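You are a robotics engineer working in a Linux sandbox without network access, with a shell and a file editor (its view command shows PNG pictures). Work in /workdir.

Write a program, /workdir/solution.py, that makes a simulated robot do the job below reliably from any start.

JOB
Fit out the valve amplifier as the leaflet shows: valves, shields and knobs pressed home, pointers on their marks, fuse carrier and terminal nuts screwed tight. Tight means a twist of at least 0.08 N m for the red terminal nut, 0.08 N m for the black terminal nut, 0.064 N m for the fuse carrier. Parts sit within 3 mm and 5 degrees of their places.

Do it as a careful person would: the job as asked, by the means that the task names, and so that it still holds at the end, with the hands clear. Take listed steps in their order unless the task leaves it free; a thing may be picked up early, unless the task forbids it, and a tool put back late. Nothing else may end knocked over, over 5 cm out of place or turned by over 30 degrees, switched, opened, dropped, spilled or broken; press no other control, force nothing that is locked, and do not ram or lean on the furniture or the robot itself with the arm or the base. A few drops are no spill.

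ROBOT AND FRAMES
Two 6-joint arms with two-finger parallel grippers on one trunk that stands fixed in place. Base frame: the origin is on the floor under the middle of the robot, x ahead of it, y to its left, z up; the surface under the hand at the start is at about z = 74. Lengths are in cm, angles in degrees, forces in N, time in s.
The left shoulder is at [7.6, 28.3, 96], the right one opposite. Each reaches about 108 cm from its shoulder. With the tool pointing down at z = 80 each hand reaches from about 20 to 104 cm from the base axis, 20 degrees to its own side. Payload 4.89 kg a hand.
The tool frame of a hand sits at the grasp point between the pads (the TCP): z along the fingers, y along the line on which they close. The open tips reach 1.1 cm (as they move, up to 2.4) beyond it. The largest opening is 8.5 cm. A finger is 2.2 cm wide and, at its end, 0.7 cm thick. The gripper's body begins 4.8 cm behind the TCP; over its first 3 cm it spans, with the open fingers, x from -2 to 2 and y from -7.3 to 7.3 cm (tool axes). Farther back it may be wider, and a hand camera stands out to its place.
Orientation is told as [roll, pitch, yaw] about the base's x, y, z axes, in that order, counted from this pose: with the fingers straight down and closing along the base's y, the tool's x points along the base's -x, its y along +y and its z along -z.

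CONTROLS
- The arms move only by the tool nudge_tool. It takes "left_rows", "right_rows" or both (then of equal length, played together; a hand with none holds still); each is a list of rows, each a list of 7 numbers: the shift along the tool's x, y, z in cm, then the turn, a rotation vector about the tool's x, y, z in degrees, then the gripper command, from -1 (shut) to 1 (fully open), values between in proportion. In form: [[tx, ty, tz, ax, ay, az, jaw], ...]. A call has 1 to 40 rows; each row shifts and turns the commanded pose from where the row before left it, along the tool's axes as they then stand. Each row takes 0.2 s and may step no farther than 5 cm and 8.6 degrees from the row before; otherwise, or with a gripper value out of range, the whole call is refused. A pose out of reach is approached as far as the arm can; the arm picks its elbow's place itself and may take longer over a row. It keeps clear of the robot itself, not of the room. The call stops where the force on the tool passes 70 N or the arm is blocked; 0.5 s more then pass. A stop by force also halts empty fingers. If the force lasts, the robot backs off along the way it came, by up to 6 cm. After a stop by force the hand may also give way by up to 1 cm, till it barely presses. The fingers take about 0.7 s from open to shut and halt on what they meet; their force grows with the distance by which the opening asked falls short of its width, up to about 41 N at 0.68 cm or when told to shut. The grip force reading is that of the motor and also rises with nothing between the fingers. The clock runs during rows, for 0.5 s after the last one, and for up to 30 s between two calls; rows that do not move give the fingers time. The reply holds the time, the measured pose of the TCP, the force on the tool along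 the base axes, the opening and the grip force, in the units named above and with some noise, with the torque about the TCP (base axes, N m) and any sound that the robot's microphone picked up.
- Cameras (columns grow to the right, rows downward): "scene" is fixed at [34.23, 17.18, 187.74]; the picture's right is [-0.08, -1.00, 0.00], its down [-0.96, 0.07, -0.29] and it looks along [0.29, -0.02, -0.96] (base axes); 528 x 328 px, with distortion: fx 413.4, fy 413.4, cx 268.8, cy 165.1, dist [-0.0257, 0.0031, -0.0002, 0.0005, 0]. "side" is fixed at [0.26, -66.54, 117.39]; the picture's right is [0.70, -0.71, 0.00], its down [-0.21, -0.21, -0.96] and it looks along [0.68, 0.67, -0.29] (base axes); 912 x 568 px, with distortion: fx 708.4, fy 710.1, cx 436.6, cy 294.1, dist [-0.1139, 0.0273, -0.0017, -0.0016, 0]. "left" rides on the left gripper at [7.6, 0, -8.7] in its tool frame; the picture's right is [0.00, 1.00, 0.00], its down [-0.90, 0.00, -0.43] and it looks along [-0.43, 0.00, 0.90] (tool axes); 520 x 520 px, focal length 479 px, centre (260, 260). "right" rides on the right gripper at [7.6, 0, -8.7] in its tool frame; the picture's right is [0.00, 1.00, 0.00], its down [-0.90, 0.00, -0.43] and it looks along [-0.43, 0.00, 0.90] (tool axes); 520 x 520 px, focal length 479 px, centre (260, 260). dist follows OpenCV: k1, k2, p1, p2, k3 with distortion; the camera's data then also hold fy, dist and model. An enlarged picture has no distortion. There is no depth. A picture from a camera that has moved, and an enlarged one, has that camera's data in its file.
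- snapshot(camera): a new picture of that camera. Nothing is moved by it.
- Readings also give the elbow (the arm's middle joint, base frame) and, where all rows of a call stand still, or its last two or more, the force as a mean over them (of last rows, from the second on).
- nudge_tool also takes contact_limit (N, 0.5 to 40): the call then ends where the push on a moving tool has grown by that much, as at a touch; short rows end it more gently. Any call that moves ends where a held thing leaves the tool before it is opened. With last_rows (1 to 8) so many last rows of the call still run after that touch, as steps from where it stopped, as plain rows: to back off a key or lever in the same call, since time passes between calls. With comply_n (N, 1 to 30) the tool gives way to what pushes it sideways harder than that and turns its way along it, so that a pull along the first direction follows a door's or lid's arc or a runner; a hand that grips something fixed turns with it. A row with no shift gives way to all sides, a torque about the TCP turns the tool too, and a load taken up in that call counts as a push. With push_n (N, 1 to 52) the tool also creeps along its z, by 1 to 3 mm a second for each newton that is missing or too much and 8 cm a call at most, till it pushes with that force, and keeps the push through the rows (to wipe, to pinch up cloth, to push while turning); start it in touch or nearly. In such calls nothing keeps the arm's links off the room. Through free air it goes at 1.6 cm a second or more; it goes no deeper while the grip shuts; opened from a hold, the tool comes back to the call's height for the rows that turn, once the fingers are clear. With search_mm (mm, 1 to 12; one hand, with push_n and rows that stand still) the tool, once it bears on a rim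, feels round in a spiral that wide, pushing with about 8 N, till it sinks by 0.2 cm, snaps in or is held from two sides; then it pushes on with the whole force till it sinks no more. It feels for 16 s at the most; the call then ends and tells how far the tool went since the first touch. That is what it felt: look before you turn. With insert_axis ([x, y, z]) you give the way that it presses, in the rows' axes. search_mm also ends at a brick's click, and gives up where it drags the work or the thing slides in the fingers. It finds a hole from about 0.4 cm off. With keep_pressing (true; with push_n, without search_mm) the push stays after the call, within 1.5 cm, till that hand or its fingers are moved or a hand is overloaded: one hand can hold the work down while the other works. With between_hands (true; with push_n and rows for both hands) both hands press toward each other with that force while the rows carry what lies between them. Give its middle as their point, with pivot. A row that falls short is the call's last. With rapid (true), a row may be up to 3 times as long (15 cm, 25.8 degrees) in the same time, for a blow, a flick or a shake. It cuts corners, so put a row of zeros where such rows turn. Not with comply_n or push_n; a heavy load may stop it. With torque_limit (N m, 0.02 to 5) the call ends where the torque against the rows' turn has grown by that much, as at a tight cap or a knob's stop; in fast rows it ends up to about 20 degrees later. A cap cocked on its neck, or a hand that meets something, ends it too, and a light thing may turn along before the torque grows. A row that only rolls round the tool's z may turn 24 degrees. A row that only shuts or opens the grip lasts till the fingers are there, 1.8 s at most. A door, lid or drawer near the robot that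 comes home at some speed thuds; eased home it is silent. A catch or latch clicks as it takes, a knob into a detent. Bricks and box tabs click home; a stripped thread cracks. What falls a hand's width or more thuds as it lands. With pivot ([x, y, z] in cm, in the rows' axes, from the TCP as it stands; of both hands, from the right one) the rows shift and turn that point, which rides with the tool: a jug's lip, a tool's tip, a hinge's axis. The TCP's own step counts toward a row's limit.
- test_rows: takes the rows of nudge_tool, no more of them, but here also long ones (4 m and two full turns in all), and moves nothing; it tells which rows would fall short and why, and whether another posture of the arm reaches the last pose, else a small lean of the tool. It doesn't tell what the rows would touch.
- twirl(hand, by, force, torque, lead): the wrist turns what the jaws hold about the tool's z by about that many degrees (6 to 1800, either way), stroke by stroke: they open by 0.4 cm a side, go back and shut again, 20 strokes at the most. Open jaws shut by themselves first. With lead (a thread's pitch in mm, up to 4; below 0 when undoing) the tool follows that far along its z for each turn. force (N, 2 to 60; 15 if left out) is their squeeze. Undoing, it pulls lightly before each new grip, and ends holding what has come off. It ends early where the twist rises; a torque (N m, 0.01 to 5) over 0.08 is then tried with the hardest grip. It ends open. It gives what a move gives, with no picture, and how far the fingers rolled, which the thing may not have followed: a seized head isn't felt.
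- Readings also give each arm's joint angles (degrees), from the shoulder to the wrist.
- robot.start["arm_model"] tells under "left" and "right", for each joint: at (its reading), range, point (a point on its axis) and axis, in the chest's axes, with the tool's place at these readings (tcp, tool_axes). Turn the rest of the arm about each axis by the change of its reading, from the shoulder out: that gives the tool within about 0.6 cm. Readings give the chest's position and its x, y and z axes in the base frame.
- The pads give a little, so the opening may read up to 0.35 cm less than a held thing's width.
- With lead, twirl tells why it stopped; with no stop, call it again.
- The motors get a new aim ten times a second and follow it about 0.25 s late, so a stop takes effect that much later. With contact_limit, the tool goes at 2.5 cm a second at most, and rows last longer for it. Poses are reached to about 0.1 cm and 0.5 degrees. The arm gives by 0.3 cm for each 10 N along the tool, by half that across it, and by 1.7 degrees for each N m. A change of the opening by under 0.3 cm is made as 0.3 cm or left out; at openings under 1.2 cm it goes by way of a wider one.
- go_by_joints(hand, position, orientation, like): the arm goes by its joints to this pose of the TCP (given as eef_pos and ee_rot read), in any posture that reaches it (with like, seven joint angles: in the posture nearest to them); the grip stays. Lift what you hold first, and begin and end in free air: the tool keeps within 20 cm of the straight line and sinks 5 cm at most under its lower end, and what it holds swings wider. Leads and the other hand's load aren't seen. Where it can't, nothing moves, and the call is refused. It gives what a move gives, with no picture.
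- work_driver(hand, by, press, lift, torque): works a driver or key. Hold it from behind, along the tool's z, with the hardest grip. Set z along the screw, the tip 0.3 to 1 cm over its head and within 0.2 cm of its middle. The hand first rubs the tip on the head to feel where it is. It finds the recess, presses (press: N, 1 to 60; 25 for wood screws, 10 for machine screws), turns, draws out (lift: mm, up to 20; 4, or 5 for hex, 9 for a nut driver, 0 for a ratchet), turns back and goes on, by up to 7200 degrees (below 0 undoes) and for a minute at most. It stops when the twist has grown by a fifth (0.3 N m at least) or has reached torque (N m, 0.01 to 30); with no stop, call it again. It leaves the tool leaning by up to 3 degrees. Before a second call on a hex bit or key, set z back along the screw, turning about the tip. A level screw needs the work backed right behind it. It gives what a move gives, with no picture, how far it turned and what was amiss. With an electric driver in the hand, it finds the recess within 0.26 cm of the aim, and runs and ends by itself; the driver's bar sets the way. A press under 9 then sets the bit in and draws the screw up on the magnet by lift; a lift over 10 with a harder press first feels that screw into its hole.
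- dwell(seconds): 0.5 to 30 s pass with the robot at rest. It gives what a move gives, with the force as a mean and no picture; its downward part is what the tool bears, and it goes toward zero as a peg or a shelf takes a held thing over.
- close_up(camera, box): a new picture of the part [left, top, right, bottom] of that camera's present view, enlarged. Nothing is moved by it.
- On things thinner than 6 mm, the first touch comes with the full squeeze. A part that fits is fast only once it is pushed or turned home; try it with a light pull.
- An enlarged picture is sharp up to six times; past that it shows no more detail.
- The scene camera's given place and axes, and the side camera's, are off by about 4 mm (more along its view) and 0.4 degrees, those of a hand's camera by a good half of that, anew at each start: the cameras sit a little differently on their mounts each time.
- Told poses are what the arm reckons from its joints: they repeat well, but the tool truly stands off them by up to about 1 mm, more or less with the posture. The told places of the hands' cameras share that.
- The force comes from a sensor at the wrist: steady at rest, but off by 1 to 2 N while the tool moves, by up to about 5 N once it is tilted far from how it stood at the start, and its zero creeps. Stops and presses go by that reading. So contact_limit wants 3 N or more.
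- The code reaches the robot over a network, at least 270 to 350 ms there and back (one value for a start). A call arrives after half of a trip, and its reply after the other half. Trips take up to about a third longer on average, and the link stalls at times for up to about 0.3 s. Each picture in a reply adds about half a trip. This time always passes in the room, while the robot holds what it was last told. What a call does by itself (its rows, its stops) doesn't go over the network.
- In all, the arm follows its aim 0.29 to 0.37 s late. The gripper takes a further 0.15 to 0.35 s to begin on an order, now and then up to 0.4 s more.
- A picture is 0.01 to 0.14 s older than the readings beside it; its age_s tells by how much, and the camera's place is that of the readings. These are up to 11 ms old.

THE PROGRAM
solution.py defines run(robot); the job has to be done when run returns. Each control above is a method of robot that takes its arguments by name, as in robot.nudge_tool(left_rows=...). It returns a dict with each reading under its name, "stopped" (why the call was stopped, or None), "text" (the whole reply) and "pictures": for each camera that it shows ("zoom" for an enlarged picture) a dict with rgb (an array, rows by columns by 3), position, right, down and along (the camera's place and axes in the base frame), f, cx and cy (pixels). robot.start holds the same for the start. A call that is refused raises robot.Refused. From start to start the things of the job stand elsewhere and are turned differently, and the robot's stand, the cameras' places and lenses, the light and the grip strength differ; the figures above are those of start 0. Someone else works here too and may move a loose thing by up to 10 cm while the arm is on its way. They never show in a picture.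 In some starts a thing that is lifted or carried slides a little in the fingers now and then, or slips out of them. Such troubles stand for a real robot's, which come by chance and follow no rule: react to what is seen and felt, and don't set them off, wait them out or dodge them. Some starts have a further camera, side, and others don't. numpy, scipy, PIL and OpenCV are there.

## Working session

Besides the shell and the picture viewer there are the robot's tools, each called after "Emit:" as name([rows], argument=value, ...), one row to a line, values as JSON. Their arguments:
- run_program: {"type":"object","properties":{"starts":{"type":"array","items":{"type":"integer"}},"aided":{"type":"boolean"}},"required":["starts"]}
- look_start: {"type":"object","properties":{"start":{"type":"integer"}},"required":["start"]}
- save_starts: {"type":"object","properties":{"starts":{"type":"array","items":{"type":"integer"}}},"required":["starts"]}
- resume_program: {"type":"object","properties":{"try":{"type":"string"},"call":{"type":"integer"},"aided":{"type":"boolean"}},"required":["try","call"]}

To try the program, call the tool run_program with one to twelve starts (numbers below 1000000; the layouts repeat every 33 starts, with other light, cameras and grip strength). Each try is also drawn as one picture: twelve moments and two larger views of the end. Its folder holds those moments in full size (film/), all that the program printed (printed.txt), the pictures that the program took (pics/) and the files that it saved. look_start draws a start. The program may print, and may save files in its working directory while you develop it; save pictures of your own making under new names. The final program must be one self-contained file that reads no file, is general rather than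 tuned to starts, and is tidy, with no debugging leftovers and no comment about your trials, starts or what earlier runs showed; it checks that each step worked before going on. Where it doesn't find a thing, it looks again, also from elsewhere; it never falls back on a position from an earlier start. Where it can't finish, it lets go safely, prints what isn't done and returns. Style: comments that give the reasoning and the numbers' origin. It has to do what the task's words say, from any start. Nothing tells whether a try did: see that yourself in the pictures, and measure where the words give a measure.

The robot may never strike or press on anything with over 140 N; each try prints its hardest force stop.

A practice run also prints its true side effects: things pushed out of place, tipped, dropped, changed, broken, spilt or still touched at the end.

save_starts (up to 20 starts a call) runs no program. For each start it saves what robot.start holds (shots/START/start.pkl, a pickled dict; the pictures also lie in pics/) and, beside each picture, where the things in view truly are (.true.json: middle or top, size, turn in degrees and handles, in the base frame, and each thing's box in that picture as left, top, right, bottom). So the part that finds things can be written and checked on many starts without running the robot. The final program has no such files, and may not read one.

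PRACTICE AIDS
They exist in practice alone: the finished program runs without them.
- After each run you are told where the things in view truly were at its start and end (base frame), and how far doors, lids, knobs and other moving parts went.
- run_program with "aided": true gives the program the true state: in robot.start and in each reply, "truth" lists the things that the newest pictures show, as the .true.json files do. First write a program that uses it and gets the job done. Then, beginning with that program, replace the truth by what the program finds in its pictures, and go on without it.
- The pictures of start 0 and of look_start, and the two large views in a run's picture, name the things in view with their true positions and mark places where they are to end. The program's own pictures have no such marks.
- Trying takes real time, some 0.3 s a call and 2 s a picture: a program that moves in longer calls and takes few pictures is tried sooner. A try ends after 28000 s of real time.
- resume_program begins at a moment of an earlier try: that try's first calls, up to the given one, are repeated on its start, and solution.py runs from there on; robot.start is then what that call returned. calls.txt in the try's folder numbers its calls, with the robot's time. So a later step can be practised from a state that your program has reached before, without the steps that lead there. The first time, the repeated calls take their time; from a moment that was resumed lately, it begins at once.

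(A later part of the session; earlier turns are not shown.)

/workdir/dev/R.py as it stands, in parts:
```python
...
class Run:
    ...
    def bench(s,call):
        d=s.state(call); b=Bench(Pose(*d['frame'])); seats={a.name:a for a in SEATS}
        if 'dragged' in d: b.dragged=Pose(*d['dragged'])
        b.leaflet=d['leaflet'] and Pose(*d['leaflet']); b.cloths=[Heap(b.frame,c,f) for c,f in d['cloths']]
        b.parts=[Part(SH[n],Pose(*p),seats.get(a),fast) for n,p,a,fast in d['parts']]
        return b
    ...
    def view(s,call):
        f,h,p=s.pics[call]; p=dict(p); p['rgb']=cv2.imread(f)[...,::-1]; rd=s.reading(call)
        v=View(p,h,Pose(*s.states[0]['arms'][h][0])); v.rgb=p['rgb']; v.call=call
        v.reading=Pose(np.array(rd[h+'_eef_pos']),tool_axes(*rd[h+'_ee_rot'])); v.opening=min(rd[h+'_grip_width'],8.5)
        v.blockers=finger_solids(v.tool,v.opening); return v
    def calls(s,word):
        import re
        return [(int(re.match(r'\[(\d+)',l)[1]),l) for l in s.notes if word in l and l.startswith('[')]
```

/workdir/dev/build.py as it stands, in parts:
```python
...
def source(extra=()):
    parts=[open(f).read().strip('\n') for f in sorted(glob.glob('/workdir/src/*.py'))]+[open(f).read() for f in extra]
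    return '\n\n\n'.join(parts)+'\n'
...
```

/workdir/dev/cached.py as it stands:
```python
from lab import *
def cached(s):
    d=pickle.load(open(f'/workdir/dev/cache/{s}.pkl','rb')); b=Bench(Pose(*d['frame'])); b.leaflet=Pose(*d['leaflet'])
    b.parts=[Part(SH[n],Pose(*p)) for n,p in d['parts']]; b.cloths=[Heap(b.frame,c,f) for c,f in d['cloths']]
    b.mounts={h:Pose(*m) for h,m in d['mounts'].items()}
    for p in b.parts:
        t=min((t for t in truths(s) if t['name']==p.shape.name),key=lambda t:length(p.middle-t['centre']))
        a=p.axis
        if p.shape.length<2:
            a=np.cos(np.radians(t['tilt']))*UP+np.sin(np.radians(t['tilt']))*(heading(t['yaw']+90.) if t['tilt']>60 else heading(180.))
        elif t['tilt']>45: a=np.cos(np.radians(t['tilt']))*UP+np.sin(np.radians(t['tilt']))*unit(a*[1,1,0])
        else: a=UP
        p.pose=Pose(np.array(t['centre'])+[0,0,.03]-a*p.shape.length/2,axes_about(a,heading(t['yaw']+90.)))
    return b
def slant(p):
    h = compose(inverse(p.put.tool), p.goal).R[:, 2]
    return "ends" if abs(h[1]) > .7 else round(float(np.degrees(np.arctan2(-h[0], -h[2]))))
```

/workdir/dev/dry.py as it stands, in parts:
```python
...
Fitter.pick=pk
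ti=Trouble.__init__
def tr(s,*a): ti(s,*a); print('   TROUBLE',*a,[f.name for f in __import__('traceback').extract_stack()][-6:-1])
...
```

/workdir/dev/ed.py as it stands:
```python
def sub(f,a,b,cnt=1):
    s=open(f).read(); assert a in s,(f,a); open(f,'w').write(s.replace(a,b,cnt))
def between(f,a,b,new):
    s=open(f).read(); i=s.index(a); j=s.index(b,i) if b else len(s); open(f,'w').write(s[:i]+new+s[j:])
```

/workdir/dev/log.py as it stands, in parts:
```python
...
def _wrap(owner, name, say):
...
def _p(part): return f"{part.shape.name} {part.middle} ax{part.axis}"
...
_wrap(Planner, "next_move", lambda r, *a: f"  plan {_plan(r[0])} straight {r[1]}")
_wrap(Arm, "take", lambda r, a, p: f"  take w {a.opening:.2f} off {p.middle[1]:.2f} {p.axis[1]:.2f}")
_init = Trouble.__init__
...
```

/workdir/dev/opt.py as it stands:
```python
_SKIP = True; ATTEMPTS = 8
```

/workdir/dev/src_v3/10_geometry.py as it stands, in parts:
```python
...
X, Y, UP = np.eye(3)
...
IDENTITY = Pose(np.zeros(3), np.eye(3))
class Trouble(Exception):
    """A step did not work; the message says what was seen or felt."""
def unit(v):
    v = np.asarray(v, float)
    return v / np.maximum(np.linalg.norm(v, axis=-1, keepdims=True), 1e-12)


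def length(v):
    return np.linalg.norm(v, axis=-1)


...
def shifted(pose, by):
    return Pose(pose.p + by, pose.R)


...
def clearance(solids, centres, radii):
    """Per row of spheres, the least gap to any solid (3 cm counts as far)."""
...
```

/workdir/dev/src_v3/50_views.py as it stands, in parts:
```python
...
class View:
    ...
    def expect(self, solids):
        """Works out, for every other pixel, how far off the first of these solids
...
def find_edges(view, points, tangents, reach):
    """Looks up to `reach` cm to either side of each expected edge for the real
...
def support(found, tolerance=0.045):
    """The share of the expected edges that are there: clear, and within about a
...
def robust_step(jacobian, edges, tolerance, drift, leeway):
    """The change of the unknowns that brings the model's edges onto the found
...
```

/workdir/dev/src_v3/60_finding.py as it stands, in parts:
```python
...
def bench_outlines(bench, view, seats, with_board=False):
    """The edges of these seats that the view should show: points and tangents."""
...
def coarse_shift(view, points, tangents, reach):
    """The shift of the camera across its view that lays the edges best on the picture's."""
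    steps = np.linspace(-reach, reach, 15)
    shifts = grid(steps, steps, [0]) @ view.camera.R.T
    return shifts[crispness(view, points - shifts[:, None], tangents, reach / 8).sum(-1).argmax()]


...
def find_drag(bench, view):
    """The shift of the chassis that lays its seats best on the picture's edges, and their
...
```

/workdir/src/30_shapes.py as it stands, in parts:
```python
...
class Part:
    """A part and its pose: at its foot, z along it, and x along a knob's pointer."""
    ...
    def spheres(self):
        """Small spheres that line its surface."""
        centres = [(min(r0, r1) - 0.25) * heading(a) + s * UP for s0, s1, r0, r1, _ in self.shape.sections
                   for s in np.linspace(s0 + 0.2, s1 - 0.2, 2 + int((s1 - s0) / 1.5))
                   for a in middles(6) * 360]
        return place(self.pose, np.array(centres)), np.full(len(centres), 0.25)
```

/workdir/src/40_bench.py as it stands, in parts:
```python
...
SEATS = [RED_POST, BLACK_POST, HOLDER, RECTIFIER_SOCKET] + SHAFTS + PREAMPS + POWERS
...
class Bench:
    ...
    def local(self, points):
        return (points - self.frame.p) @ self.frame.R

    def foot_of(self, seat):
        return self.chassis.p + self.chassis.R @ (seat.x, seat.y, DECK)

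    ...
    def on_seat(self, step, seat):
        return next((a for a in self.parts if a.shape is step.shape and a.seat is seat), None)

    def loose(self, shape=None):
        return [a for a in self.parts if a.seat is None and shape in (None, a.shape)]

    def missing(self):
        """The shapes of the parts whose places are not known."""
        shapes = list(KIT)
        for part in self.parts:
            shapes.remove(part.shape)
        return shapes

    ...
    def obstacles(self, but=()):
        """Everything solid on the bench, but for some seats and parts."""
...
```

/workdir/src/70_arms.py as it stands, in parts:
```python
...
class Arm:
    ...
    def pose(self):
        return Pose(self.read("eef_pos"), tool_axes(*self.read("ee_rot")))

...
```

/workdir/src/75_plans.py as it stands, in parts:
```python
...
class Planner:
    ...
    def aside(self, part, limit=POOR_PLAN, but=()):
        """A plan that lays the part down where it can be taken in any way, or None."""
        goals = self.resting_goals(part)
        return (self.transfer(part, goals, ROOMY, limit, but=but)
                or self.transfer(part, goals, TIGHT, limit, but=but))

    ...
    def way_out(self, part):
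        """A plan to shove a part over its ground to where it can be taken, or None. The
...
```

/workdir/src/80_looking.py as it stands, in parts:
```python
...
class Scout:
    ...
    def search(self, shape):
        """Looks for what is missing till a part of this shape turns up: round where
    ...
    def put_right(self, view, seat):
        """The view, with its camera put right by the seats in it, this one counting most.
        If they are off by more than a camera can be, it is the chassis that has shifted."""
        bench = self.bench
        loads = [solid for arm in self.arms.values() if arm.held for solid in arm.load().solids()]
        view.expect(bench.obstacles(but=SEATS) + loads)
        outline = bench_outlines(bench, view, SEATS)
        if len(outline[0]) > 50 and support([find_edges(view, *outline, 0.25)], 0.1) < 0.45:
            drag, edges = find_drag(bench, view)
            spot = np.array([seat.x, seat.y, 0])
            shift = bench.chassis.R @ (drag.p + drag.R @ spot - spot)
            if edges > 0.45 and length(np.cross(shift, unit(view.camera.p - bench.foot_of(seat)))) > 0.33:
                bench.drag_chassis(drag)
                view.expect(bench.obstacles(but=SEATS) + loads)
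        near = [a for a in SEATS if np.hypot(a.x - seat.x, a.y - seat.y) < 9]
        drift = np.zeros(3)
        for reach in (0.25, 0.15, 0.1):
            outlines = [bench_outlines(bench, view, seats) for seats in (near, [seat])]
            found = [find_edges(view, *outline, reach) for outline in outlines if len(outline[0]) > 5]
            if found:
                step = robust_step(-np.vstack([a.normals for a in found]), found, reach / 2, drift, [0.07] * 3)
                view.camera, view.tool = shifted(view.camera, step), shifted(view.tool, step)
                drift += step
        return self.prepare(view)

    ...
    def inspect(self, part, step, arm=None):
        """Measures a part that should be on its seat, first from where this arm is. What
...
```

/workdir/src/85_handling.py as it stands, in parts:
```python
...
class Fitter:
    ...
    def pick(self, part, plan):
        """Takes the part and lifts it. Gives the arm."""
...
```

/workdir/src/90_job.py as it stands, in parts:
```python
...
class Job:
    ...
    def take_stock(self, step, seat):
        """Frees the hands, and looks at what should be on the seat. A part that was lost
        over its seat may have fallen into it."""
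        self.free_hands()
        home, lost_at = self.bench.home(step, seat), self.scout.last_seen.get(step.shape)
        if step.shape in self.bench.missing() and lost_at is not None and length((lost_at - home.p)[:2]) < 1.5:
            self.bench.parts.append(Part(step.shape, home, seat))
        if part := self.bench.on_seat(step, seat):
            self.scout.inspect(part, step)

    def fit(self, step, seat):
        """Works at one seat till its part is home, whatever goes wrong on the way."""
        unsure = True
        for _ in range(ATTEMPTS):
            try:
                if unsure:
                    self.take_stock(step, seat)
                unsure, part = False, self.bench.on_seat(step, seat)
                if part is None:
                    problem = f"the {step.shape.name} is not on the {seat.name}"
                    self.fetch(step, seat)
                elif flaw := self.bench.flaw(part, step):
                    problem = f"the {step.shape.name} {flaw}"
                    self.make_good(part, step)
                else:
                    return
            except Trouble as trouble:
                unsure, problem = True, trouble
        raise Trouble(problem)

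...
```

```bash
cd /workdir/dev; python - <<'E'
from ed import *
J='/workdir/src/90_job.py'
between(J,'        home, lost_at =','    def fit(self','''        bench, lost_at = self.bench, self.scout.last_seen.get(step.shape)
        part, home = bench.on_seat(step, seat), bench.home(step, seat)
        if not part and step.shape in bench.missing() and lost_at is not None and length((lost_at - home.p)[:2]) < 1.5:
            part = Part(step.shape, home, seat)
            bench.parts.append(part)
        if part:
            self.scout.inspect(part, step)

''')
sub('log.py','_wrap(Arm, "take"','''_wrap(Planner, "way_out", lambda r, s, p: "  way_out " + (f"{r.hand} {r.cost:.1f} by {r.goal.p - p.pose.p}" if r else "None"))
_wrap(Planner, "in_the_way", lambda r, s, p: "  in_the_way " + (_p(r) if r else "None"))
_wrap(Fitter, "straighten", lambda r, s, p: "STRAIGHTENED")
_wrap(Fitter, "turn_to_mark", lambda r, s, p: "TURNED")
_wrap(Arm, "take"''')
E
cat > wo.py <<'E'
from cached import *
from R import Run
import R
def show(s,b,M):
    P=M['Planner'](b)
    for p in b.loose():
        if clearance(b.cloths,*p.spheres())<0.2 and p.shape.large or (p.shape.name=='fuse carrier' and s==16):
            t=time.time(); a=P.aside(p); t1=time.time()
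            if a and a.cost<3: continue
            w=P.way_out(p); l=P.aside(p,limit=np.inf)
            print(s,p.shape.name,b.local(p.middle),p.axis,'aside',a and round(a.cost,1),'last',l and round(l.cost,1),'out',w and (w.hand,round(w.cost,1),w.goal.p-p.pose.p,w.pick.tool.p-p.middle),'%.0fs %.0fs'%(t1-t,time.time()-t1),flush=True)
show('70',Run('017_start70').bench(530),R.__dict__)
for s in map(int,sys.argv[1:]): show(s,cached(s),globals())
E
python wo.py 4 11 16 25
```

```text
70 power valve [ -8.03 -46.22   1.53] [ 1.    0.01 -0.03] aside None last 7.4 out ('right', np.float64(2.9), array([-6.  , -0.04,  0.  ]), array([6.4 , 0.04, 1.54])) 3s 14s
4 power valve [ -8.   -46.13   1.69] [ 1.    0.01 -0.03] aside None last 7.1 out ('right', np.float64(3.0), array([-6.  , -0.06,  0.  ]), array([6.4 , 0.06, 1.37])) 3s 13s
11 power valve [  0.41 -45.88   1.71] [ 0.99 -0.16 -0.03] aside 3.6 last 7.1 out ('right', np.float64(2.7), array([ 5.92, -0.95,  0.  ]), array([-6.34,  1.02,  1.38])) 2s 12s
```

```bash
cd /workdir/dev; (V=1 timeout 550 python dry.py 4 > /tmp/a.txt 2>&1 & timeout 550 python dry.py 11 16 > /tmp/b.txt 2>&1; wait); cat /tmp/a.txt /tmp/b.txt
```

```text
  pick red terminal nut [-19.52  31.05   1.59] [0. 0. 1.] left 0.2 1.96
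   TROUBLE the red terminal nut does not find its way onto the red post ['<module>', 'work', 'fit', 'fetch', 'insert']
  pick red terminal nut [-33.25   3.     0.75] [0. 0. 1.] left 0.2 1.96
   TROUBLE the red terminal nut does not find its way onto the red post ['<module>', 'work', 'fit', 'fetch', 'insert']
  pick red terminal nut [-33.25   3.     0.75] [-0.  0.  1.] left 0.2 1.96
   TROUBLE the red terminal nut does not find its way onto the red post ['<module>', 'work', 'fit', 'fetch', 'insert']
  pick red terminal nut [-33.25   3.     0.75] [-0. -0.  1.] left 0.2 1.96
   TROUBLE the red terminal nut does not find its way onto the red post ['<module>', 'work', 'fit', 'fetch', 'insert']
  pick red terminal nut [-33.25   3.     0.75] [-0.  0.  1.] left 0.2 1.96
   TROUBLE the red terminal nut does not find its way onto the red post ['<module>', 'work', 'fit', 'fetch', 'insert']
  pick red terminal nut [-33.25   3.     0.75] [-0.  0.  1.] left 0.2 1.96
   TROUBLE the red terminal nut does not find its way onto the red post ['<module>', 'work', 'fit', 'fetch', 'insert']
  pick red terminal nut [-33.25   3.     0.75] [ 0. -0.  1.] right 0.6 1.96
   TROUBLE the red terminal nut does not find its way onto the red post ['<module>', 'work', 'fit', 'fetch', 'insert']
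  pick red terminal nut [-33.25   3.     0.75] [ 0. -0.  1.] right 0.6 1.96
   TROUBLE the red terminal nut does not find its way onto the red post ['<module>', 'work', 'fit', 'fetch', 'insert']
  pick red terminal nut [-33.25   3.     0.75] [-0. -0.  1.] left 0.6 1.96
   TROUBLE the red terminal nut does not find its way onto the red post ['<module>', 'work', 'fit', 'fetch', 'insert']
  pick red terminal nut [-33.25   3.     0.75] [-0.  0.  1.] left 0.6 1.96
   TROUBLE the red terminal nut does not find its way onto the red post ['<module>', 'work', 'fit', 'fetch', 'insert']
  pick red terminal nut [-33.25   3.     0.75] [-0.  0.  1.] left 0.6 1.96
   TROUBLE the red terminal nut does not find its way onto the red post ['<module>', 'work', 'fit', 'fetch', 'insert']
  pick red terminal nut [-33.25   3.     0.75] [0. 0. 1.] right 0.6 1.96
   TROUBLE the red terminal nut does not find its way onto the red post ['<module>', 'work', 'fit', 'fetch', 'insert']
  pick red terminal nut [-33.25   3.     0.75] [-0.  0.  1.] left 0.6 1.96
   TROUBLE the red terminal nut does not find its way onto the red post ['<module>', 'work', 'fit', 'fetch', 'insert']
  pick red terminal nut [-33.25   3.     0.75] [-0.  0.  1.] right 0.6 1.96
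   TROUBLE the red terminal nut does not find its way onto the red post ['<module>', 'work', 'fit', 'fetch', 'insert']
   TROUBLE the red terminal nut does not find its way onto the red post ['<module>', 'work', 'fit']
STOP the red terminal nut does not find its way onto the red post
4 left 18 robot time 1103.2 cpu 12
   TROUBLE the red terminal nut does not find its way onto the red post ['<module>', 'work', 'fit', 'fetch', 'insert']
   TROUBLE the red terminal nut does not find its way onto the red post ['<module>', 'work', 'fit', 'fetch', 'insert']
   TROUBLE the red terminal nut does not find its way onto the red post ['<module>', 'work', 'fit', 'fetch', 'insert']
   TROUBLE the red terminal nut does not find its way onto the red post ['<module>', 'work', 'fit', 'fetch', 'insert']
   TROUBLE the red terminal nut does not find its way onto the red post ['<module>', 'work', 'fit', 'fetch', 'insert']
   TROUBLE the red terminal nut does not find its way onto the red post ['<module>', 'work', 'fit', 'fetch', 'insert']
   TROUBLE the red terminal nut does not find its way onto the red post ['<module>', 'work', 'fit', 'fetch', 'insert']
   TROUBLE the red terminal nut does not find its way onto the red post ['<module>', 'work', 'fit', 'fetch', 'insert']
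   TROUBLE the red terminal nut does not find its way onto the red post ['<module>', 'work', 'fit', 'fetch', 'insert']
   TROUBLE the red terminal nut does not find its way onto the red post ['<module>', 'work', 'fit', 'fetch', 'insert']
   TROUBLE the red terminal nut does not find its way onto the red post ['<module>', 'work', 'fit', 'fetch', 'insert']
   TROUBLE the red terminal nut does not find its way onto the red post ['<module>', 'work', 'fit', 'fetch', 'insert']
   TROUBLE the red terminal nut does not find its way onto the red post ['<module>', 'work', 'fit', 'fetch', 'insert']
   TROUBLE the red terminal nut does not find its way onto the red post ['<module>', 'work', 'fit', 'fetch', 'insert']
   TROUBLE the red terminal nut does not find its way onto the red post ['<module>', 'work', 'fit']
STOP the red terminal nut does not find its way onto the red post
11 left 18 robot time 1101.7 cpu 12
   TROUBLE the red terminal nut does not find its way onto the red post ['<module>', 'work', 'fit', 'fetch', 'insert']
   TROUBLE the red terminal nut does not find its way onto the red post ['<module>', 'work', 'fit', 'fetch', 'insert']
   TROUBLE the red terminal nut does not find its way onto the red post ['<module>', 'work', 'fit', 'fetch', 'insert']
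   TROUBLE the red terminal nut does not find its way onto the red post ['<module>', 'work', 'fit', 'fetch', 'insert']
   TROUBLE the red terminal nut does not find its way onto the red post ['<module>', 'work', 'fit', 'fetch', 'insert']
   TROUBLE the red terminal nut does not find its way onto the red post ['<module>', 'work', 'fit', 'fetch', 'insert']
   TROUBLE the red terminal nut does not find its way onto the red post ['<module>', 'work', 'fit', 'fetch', 'insert']
   TROUBLE the red terminal nut does not find its way onto the red post ['<module>', 'work', 'fit', 'fetch', 'insert']
   TROUBLE the red terminal nut does not find its way onto the red post ['<module>', 'work', 'fit', 'fetch', 'insert']
   TROUBLE the red terminal nut does not find its way onto the red post ['<module>', 'work', 'fit', 'fetch', 'insert']
   TROUBLE the red terminal nut does not find its way onto the red post ['<module>', 'work', 'fit', 'fetch', 'insert']
   TROUBLE the red terminal nut does not find its way onto the red post ['<module>', 'work', 'fit', 'fetch', 'insert']
   TROUBLE the red terminal nut does not find its way onto the red post ['<module>', 'work', 'fit', 'fetch', 'insert']
   TROUBLE the red terminal nut does not find its way onto the red post ['<module>', 'work', 'fit', 'fetch', 'insert']
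   TROUBLE the red terminal nut does not find its way onto the red post ['<module>', 'work', 'fit']
STOP the red terminal nut does not find its way onto the red post
16 left 18 robot time 1109.6 cpu 12
```

```bash
cd /workdir/dev; python - <<'E'
from ed import *
sub('dry.py','ti=Trouble.__init__','''_feel=Arm.feel
Arm.feel=lambda s,a,b,step:_feel(s,a,shifted(b,.6*UP) if sys._getframe(1).f_code.co_name=='insert' else b,step)
ti=Trouble.__init__''')
E
(V=1 timeout 550 python dry.py 4 > /tmp/a.txt 2>&1 & timeout 550 python dry.py 11 16 > /tmp/b.txt 2>&1; wait); cat /tmp/a.txt /tmp/b.txt | head -50
```

```text
  pick red terminal nut [-19.52  31.05   1.59] [0. 0. 1.] left 0.2 1.96
  pick black terminal nut [-23.08   6.94   0.99] [-1.   -0.02  0.  ] right 1.2 1.96
  pick fuse carrier [-7.23 36.57  1.79] [0.95 0.31 0.  ] left 2.4 1.77
  pick fuse carrier [-27.8    9.     0.89] [ 0.92  0.38 -0.  ] right 1.9 1.77
  pick pointer knob [-11.92 -32.34   1.79] [0. 0. 1.] right 0.1 2.47
  pick pointer knob [-22.25 -13.26   0.99] [0. 0. 1.] left 0.9 2.47
  pick pointer knob [-22.97  -1.06   0.99] [0. 0. 1.] left 0.1 2.47
  pick small valve [-4.13 33.57  5.09] [0. 0. 1.] left 0.0 2.1
  pick small valve [ -4.03 -24.93   5.09] [0. 0. 1.] right 0.0 2.1
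  pick valve shield [-14.02  30.76   2.29] [-0.98 -0.2   0.  ] right 1.1 2.77
  pick valve shield [ 10.79 -37.1    2.29] [ 0.84 -0.54  0.  ] right 1.1 2.77
  pick rectifier valve [16.98 27.81  1.99] [-0.23  0.97  0.05] left 1.4 3.34
  pick power valve [13.66 41.9   1.69] [-0.32  0.95 -0.03] left 1.1 2.9
  pick power valve [ 0.86 39.28  2.49] [ 0.2  -0.98 -0.03] left 1.3 3.26
  pick power valve [ 13.68 -31.6    2.09] [-0.47  0.88  0.09] right 1.1 2.9
  pick power valve [-14.   -46.2    1.69] [ 1.    0.01 -0.03] right 2.3 3.26
4 left 0 robot time 1350.3 cpu 32
11 left 0 robot time 1470.0 cpu 27
16 left 0 robot time 1332.3 cpu 16
```

```bash
cd /workdir/dev; cat > t7.py <<'E'
from R import *
import re
r=Run('017_start84'); heads=r.calls('== ')
for c in (205,233,262,564,619):
    m=re.search(r'== \d+ (.*) -> (.*)',[l for c0,l in heads if c0<c][-1]); seat={a.name:a for a in SEATS}[m[2]]
    b=r.bench(c-1); b.dragged=IDENTITY; v=r.view(c); v.expect(b.obstacles(but=SEATS))
    drag,e=find_drag(b,v); spot=np.array([seat.x,seat.y,0]); sh=drag.p+drag.R@spot-spot; ray=unit(v.camera.p-b.foot_of(seat))
    print(c,v.source,sh,'%.2f'%e,'ray',ray,'across %.2f'%length(np.cross(sh,ray)))
E
python t7.py
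```

```text
205 right [-0.03  0.55  0.  ] 0.42 ray [ 0.35 -0.69  0.63] across 0.39
233 left [ 0.03 -0.04  0.  ] 0.64 ray [ 0.35 -0.29  0.89] across 0.05
262 right [0.01 0.44 0.  ] 0.55 ray [ 0.39 -0.77  0.5 ] across 0.28
564 right [ 0.24 -0.04  0.  ] 0.56 ray [-0.79 -0.21  0.57] across 0.16
619 left [-0.08  0.12  0.  ] 0.58 ray [-0.14  0.08  0.99] across 0.15
```

```bash
cd /workdir/dev; cat > t7.py <<'E'
from R import *
import re
def fine(b,v,seat,coarse):
    near=[a for a in SEATS if np.hypot(a.x-seat.x,a.y-seat.y)<9]; c0=v.camera
    if coarse: v.camera=shifted(v.camera,coarse_shift(v,*bench_outlines(b,v,near),0.6))
    drift=np.zeros(3)
    for reach in (0.25,0.15,0.1):
        outlines=[bench_outlines(b,v,s) for s in (near,[seat])]
        found=[find_edges(v,*o,reach) for o in outlines if len(o[0])>5]
        if found:
            st=robust_step(-np.vstack([a.normals for a in found]),found,reach/2,drift,[0.07]*3); v.camera=shifted(v.camera,st); drift+=st
    d=(v.camera.p-c0.p)@c0.R; v.camera=c0
    return d,support(found),sum(len(f.points) for f in found)
for name in ('017_start84','017_start81','017_start70'):
    r=Run(name); heads=r.calls('== ')
    for c in r.pics:
        if r.log[c-1][0]!='close_up': continue
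        m=re.search(r'== \d+ (.*) -> (.*)',[l for c0,l in heads if c0<c][-1]); seat={a.name:a for a in SEATS}[m[2]]
        b=r.bench(c-1); b.dragged=IDENTITY; v=r.view(c); v.expect(b.obstacles(but=SEATS))
        a,e=fine(b,v,seat,0),fine(b,v,seat,1)
        print(name[-2:],c,v.source[0],seat.name[:12],a[0],'%.2f'%a[1],a[2],'|',e[0],'%.2f'%e[1],'age',v.__dict__.get('age'),r.pics[c][2].get('age_s'), '<<<' if length(a[0]-e[0])>.08 else '')
E
python t7.py
```

```text
84 145 r fuse holder [ 0.13 -0.01 -0.03] 0.52 156 | [ 0.13 -0.01 -0.03] 0.52 age None 0.085 
84 174 r volume shaft [-0.03 -0.05 -0.  ] 0.33 114 | [ 0.03  0.04 -0.01] 0.35 age None 0.077 <<<
84 205 r treble shaft [ 0.17 -0.12  0.06] 0.54 169 | [ 0.17 -0.12  0.06] 0.54 age None 0.077 
84 262 r left preamp  [ 0.23 -0.16  0.12] 0.73 204 | [ 0.24 -0.16  0.13] 0.73 age None 0.09 
84 293 l right preamp [-0.01  0.08  0.03] 0.74 166 | [-0.01  0.08  0.03] 0.74 age None 0.09 
84 320 r left preamp  [ 0.19 -0.05  0.02] 0.77 128 | [ 0.19 -0.05  0.02] 0.77 age None 0.092 
84 356 l right preamp [ 0.03 -0.04 -0.04] 0.69 116 | [ 0.03 -0.04 -0.04] 0.69 age None 0.088 
84 424 r rectifier so [ 0.06  0.03 -0.1 ] 0.55 145 | [ 0.06  0.03 -0.09] 0.54 age None 0.089 
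84 488 r power socket [ 0.25 -0.09  0.05] 0.64 120 | [ 0.26 -0.09  0.09] 0.65 age None 0.084 
84 518 r power socket [ 0.09 -0.01 -0.  ] 0.50 161 | [ 0.1  -0.01 -0.  ] 0.50 age None 0.079 
84 566 l power socket [-0.01  0.03  0.02] 0.53 183 | [-0.01  0.03  0.02] 0.53 age None 0.075 
84 619 l power socket [ 0.06  0.   -0.01] 0.54 178 | [ 0.06  0.   -0.01] 0.54 age None 0.069 
81 98 l red post [-0.01 -0.08 -0.02] 0.81 188 | [-0.01 -0.08 -0.02] 0.81 age None 0.052 
81 143 r fuse holder [-0.12  0.03 -0.02] 0.65 156 | [-0.12  0.03 -0.03] 0.65 age None 0.029 
81 171 l volume shaft [ 0.06 -0.02  0.03] 0.60 112 | [ 0.07 -0.02  0.03] 0.59 age None 0.028 
81 197 r treble shaft [ 0.01  0.07 -0.  ] 0.45 156 | [0.01 0.08 0.  ] 0.43 age None 0.048 
81 239 r bass shaft [0.04 0.07 0.01] 0.63 164 | [0.04 0.07 0.01] 0.63 age None 0.026 
81 261 r left preamp  [-0.08  0.05  0.04] 0.78 207 | [-0.08  0.05  0.03] 0.78 age None 0.038 
81 288 l right preamp [-0.02 -0.1  -0.02] 0.74 162 | [-0.02 -0.11 -0.02] 0.74 age None 0.028 
81 314 r left preamp  [-0.14  0.08  0.  ] 0.75 122 | [-0.14  0.08 -0.  ] 0.75 age None 0.028 
81 365 l right preamp [ 0.   -0.03 -0.02] 0.72 108 | [ 0.   -0.03 -0.02] 0.72 age None 0.048 
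81 417 r rectifier so [-0.13 -0.02  0.05] 0.71 72 | [-0.14 -0.03  0.01] 0.69 age None 0.05 
81 445 r power socket [-0.13  0.07  0.01] 0.48 142 | [-0.13  0.07 -0.  ] 0.48 age None 0.03 
81 508 r power socket [-0.04  0.11 -0.01] 0.75 154 | [-0.04  0.11 -0.02] 0.74 age None 0.052 
81 557 l power socket [0.04 0.01 0.03] 0.30 200 | [ 0.1   0.13 -0.01] 0.27 age None 0.043 <<<
81 622 r power socket [-0.04  0.12 -0.01] 0.46 168 | [-0.03  0.13 -0.05] 0.54 age None 0.036 
70 106 r black post [-0.01  0.04 -0.  ] 0.45 140 | [-0.01  0.04 -0.  ] 0.45 age None 0.051 
70 139 r fuse holder [-0.01  0.06  0.01] 0.67 156 | [-0.01  0.07  0.01] 0.66 age None 0.042 
70 167 l volume shaft [-0.    0.02  0.01] 0.51 82 | [-0.    0.02  0.01] 0.51 age None 0.026 
70 193 r treble shaft [ 0.02  0.05 -0.01] 0.61 156 | [ 0.02  0.05 -0.02] 0.62 age None 0.053 
70 220 r bass shaft [0.05 0.01 0.02] 0.60 164 | [0.05 0.01 0.02] 0.60 age None 0.04 
70 244 r left preamp  [-0.07  0.04  0.07] 0.72 159 | [-0.07  0.04  0.07] 0.73 age None 0.045 
70 270 l right preamp [-0.06 -0.04  0.01] 0.71 117 | [-0.06 -0.03  0.01] 0.72 age None 0.038 
70 298 l left preamp  [ 0.04 -0.05 -0.02] 0.70 139 | [ 0.04 -0.06 -0.02] 0.70 age None 0.031 
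70 334 l right preamp [ 0.05 -0.03 -0.01] 0.80 123 | [ 0.05 -0.03 -0.01] 0.80 age None 0.04 
70 358 r rectifier so [-0.01  0.07  0.02] 0.49 136 | [0.   0.08 0.03] 0.47 age None 0.055 
70 407 r power socket [-0.01  0.02  0.02] 0.55 127 | [-0.    0.05  0.01] 0.56 age None 0.041 
70 456 r power socket [-0.    0.01  0.01] 0.32 164 | [-0.    0.01  0.01] 0.32 age None 0.044 
```

```bash
cd /workdir/dev; python - <<'E'
from ed import *
L='/workdir/src/80_looking.py'
sub(L,'''            if edges > 0.45 and length(np.cross(shift, unit(view.camera.p - bench.foot_of(seat)))) > 0.33:
''','''            # Across its line of sight a camera can be off by 1.5 mm and 0.7 degrees.
            sight = bench.foot_of(seat) - view.camera.p
            if edges > 0.45 and length(np.cross(shift, unit(sight))) > 0.15 + 0.012 * length(sight):
''')
E
cd /workdir; echo "_SKIP = True; ATTEMPTS = 10" > dev/opt.py; python dev/build.py dev/opt.py dev/log.py; cd dev; timeout 300 python dry.py 3
```

```text
3 left 0 robot time 1310.7 cpu 19
```

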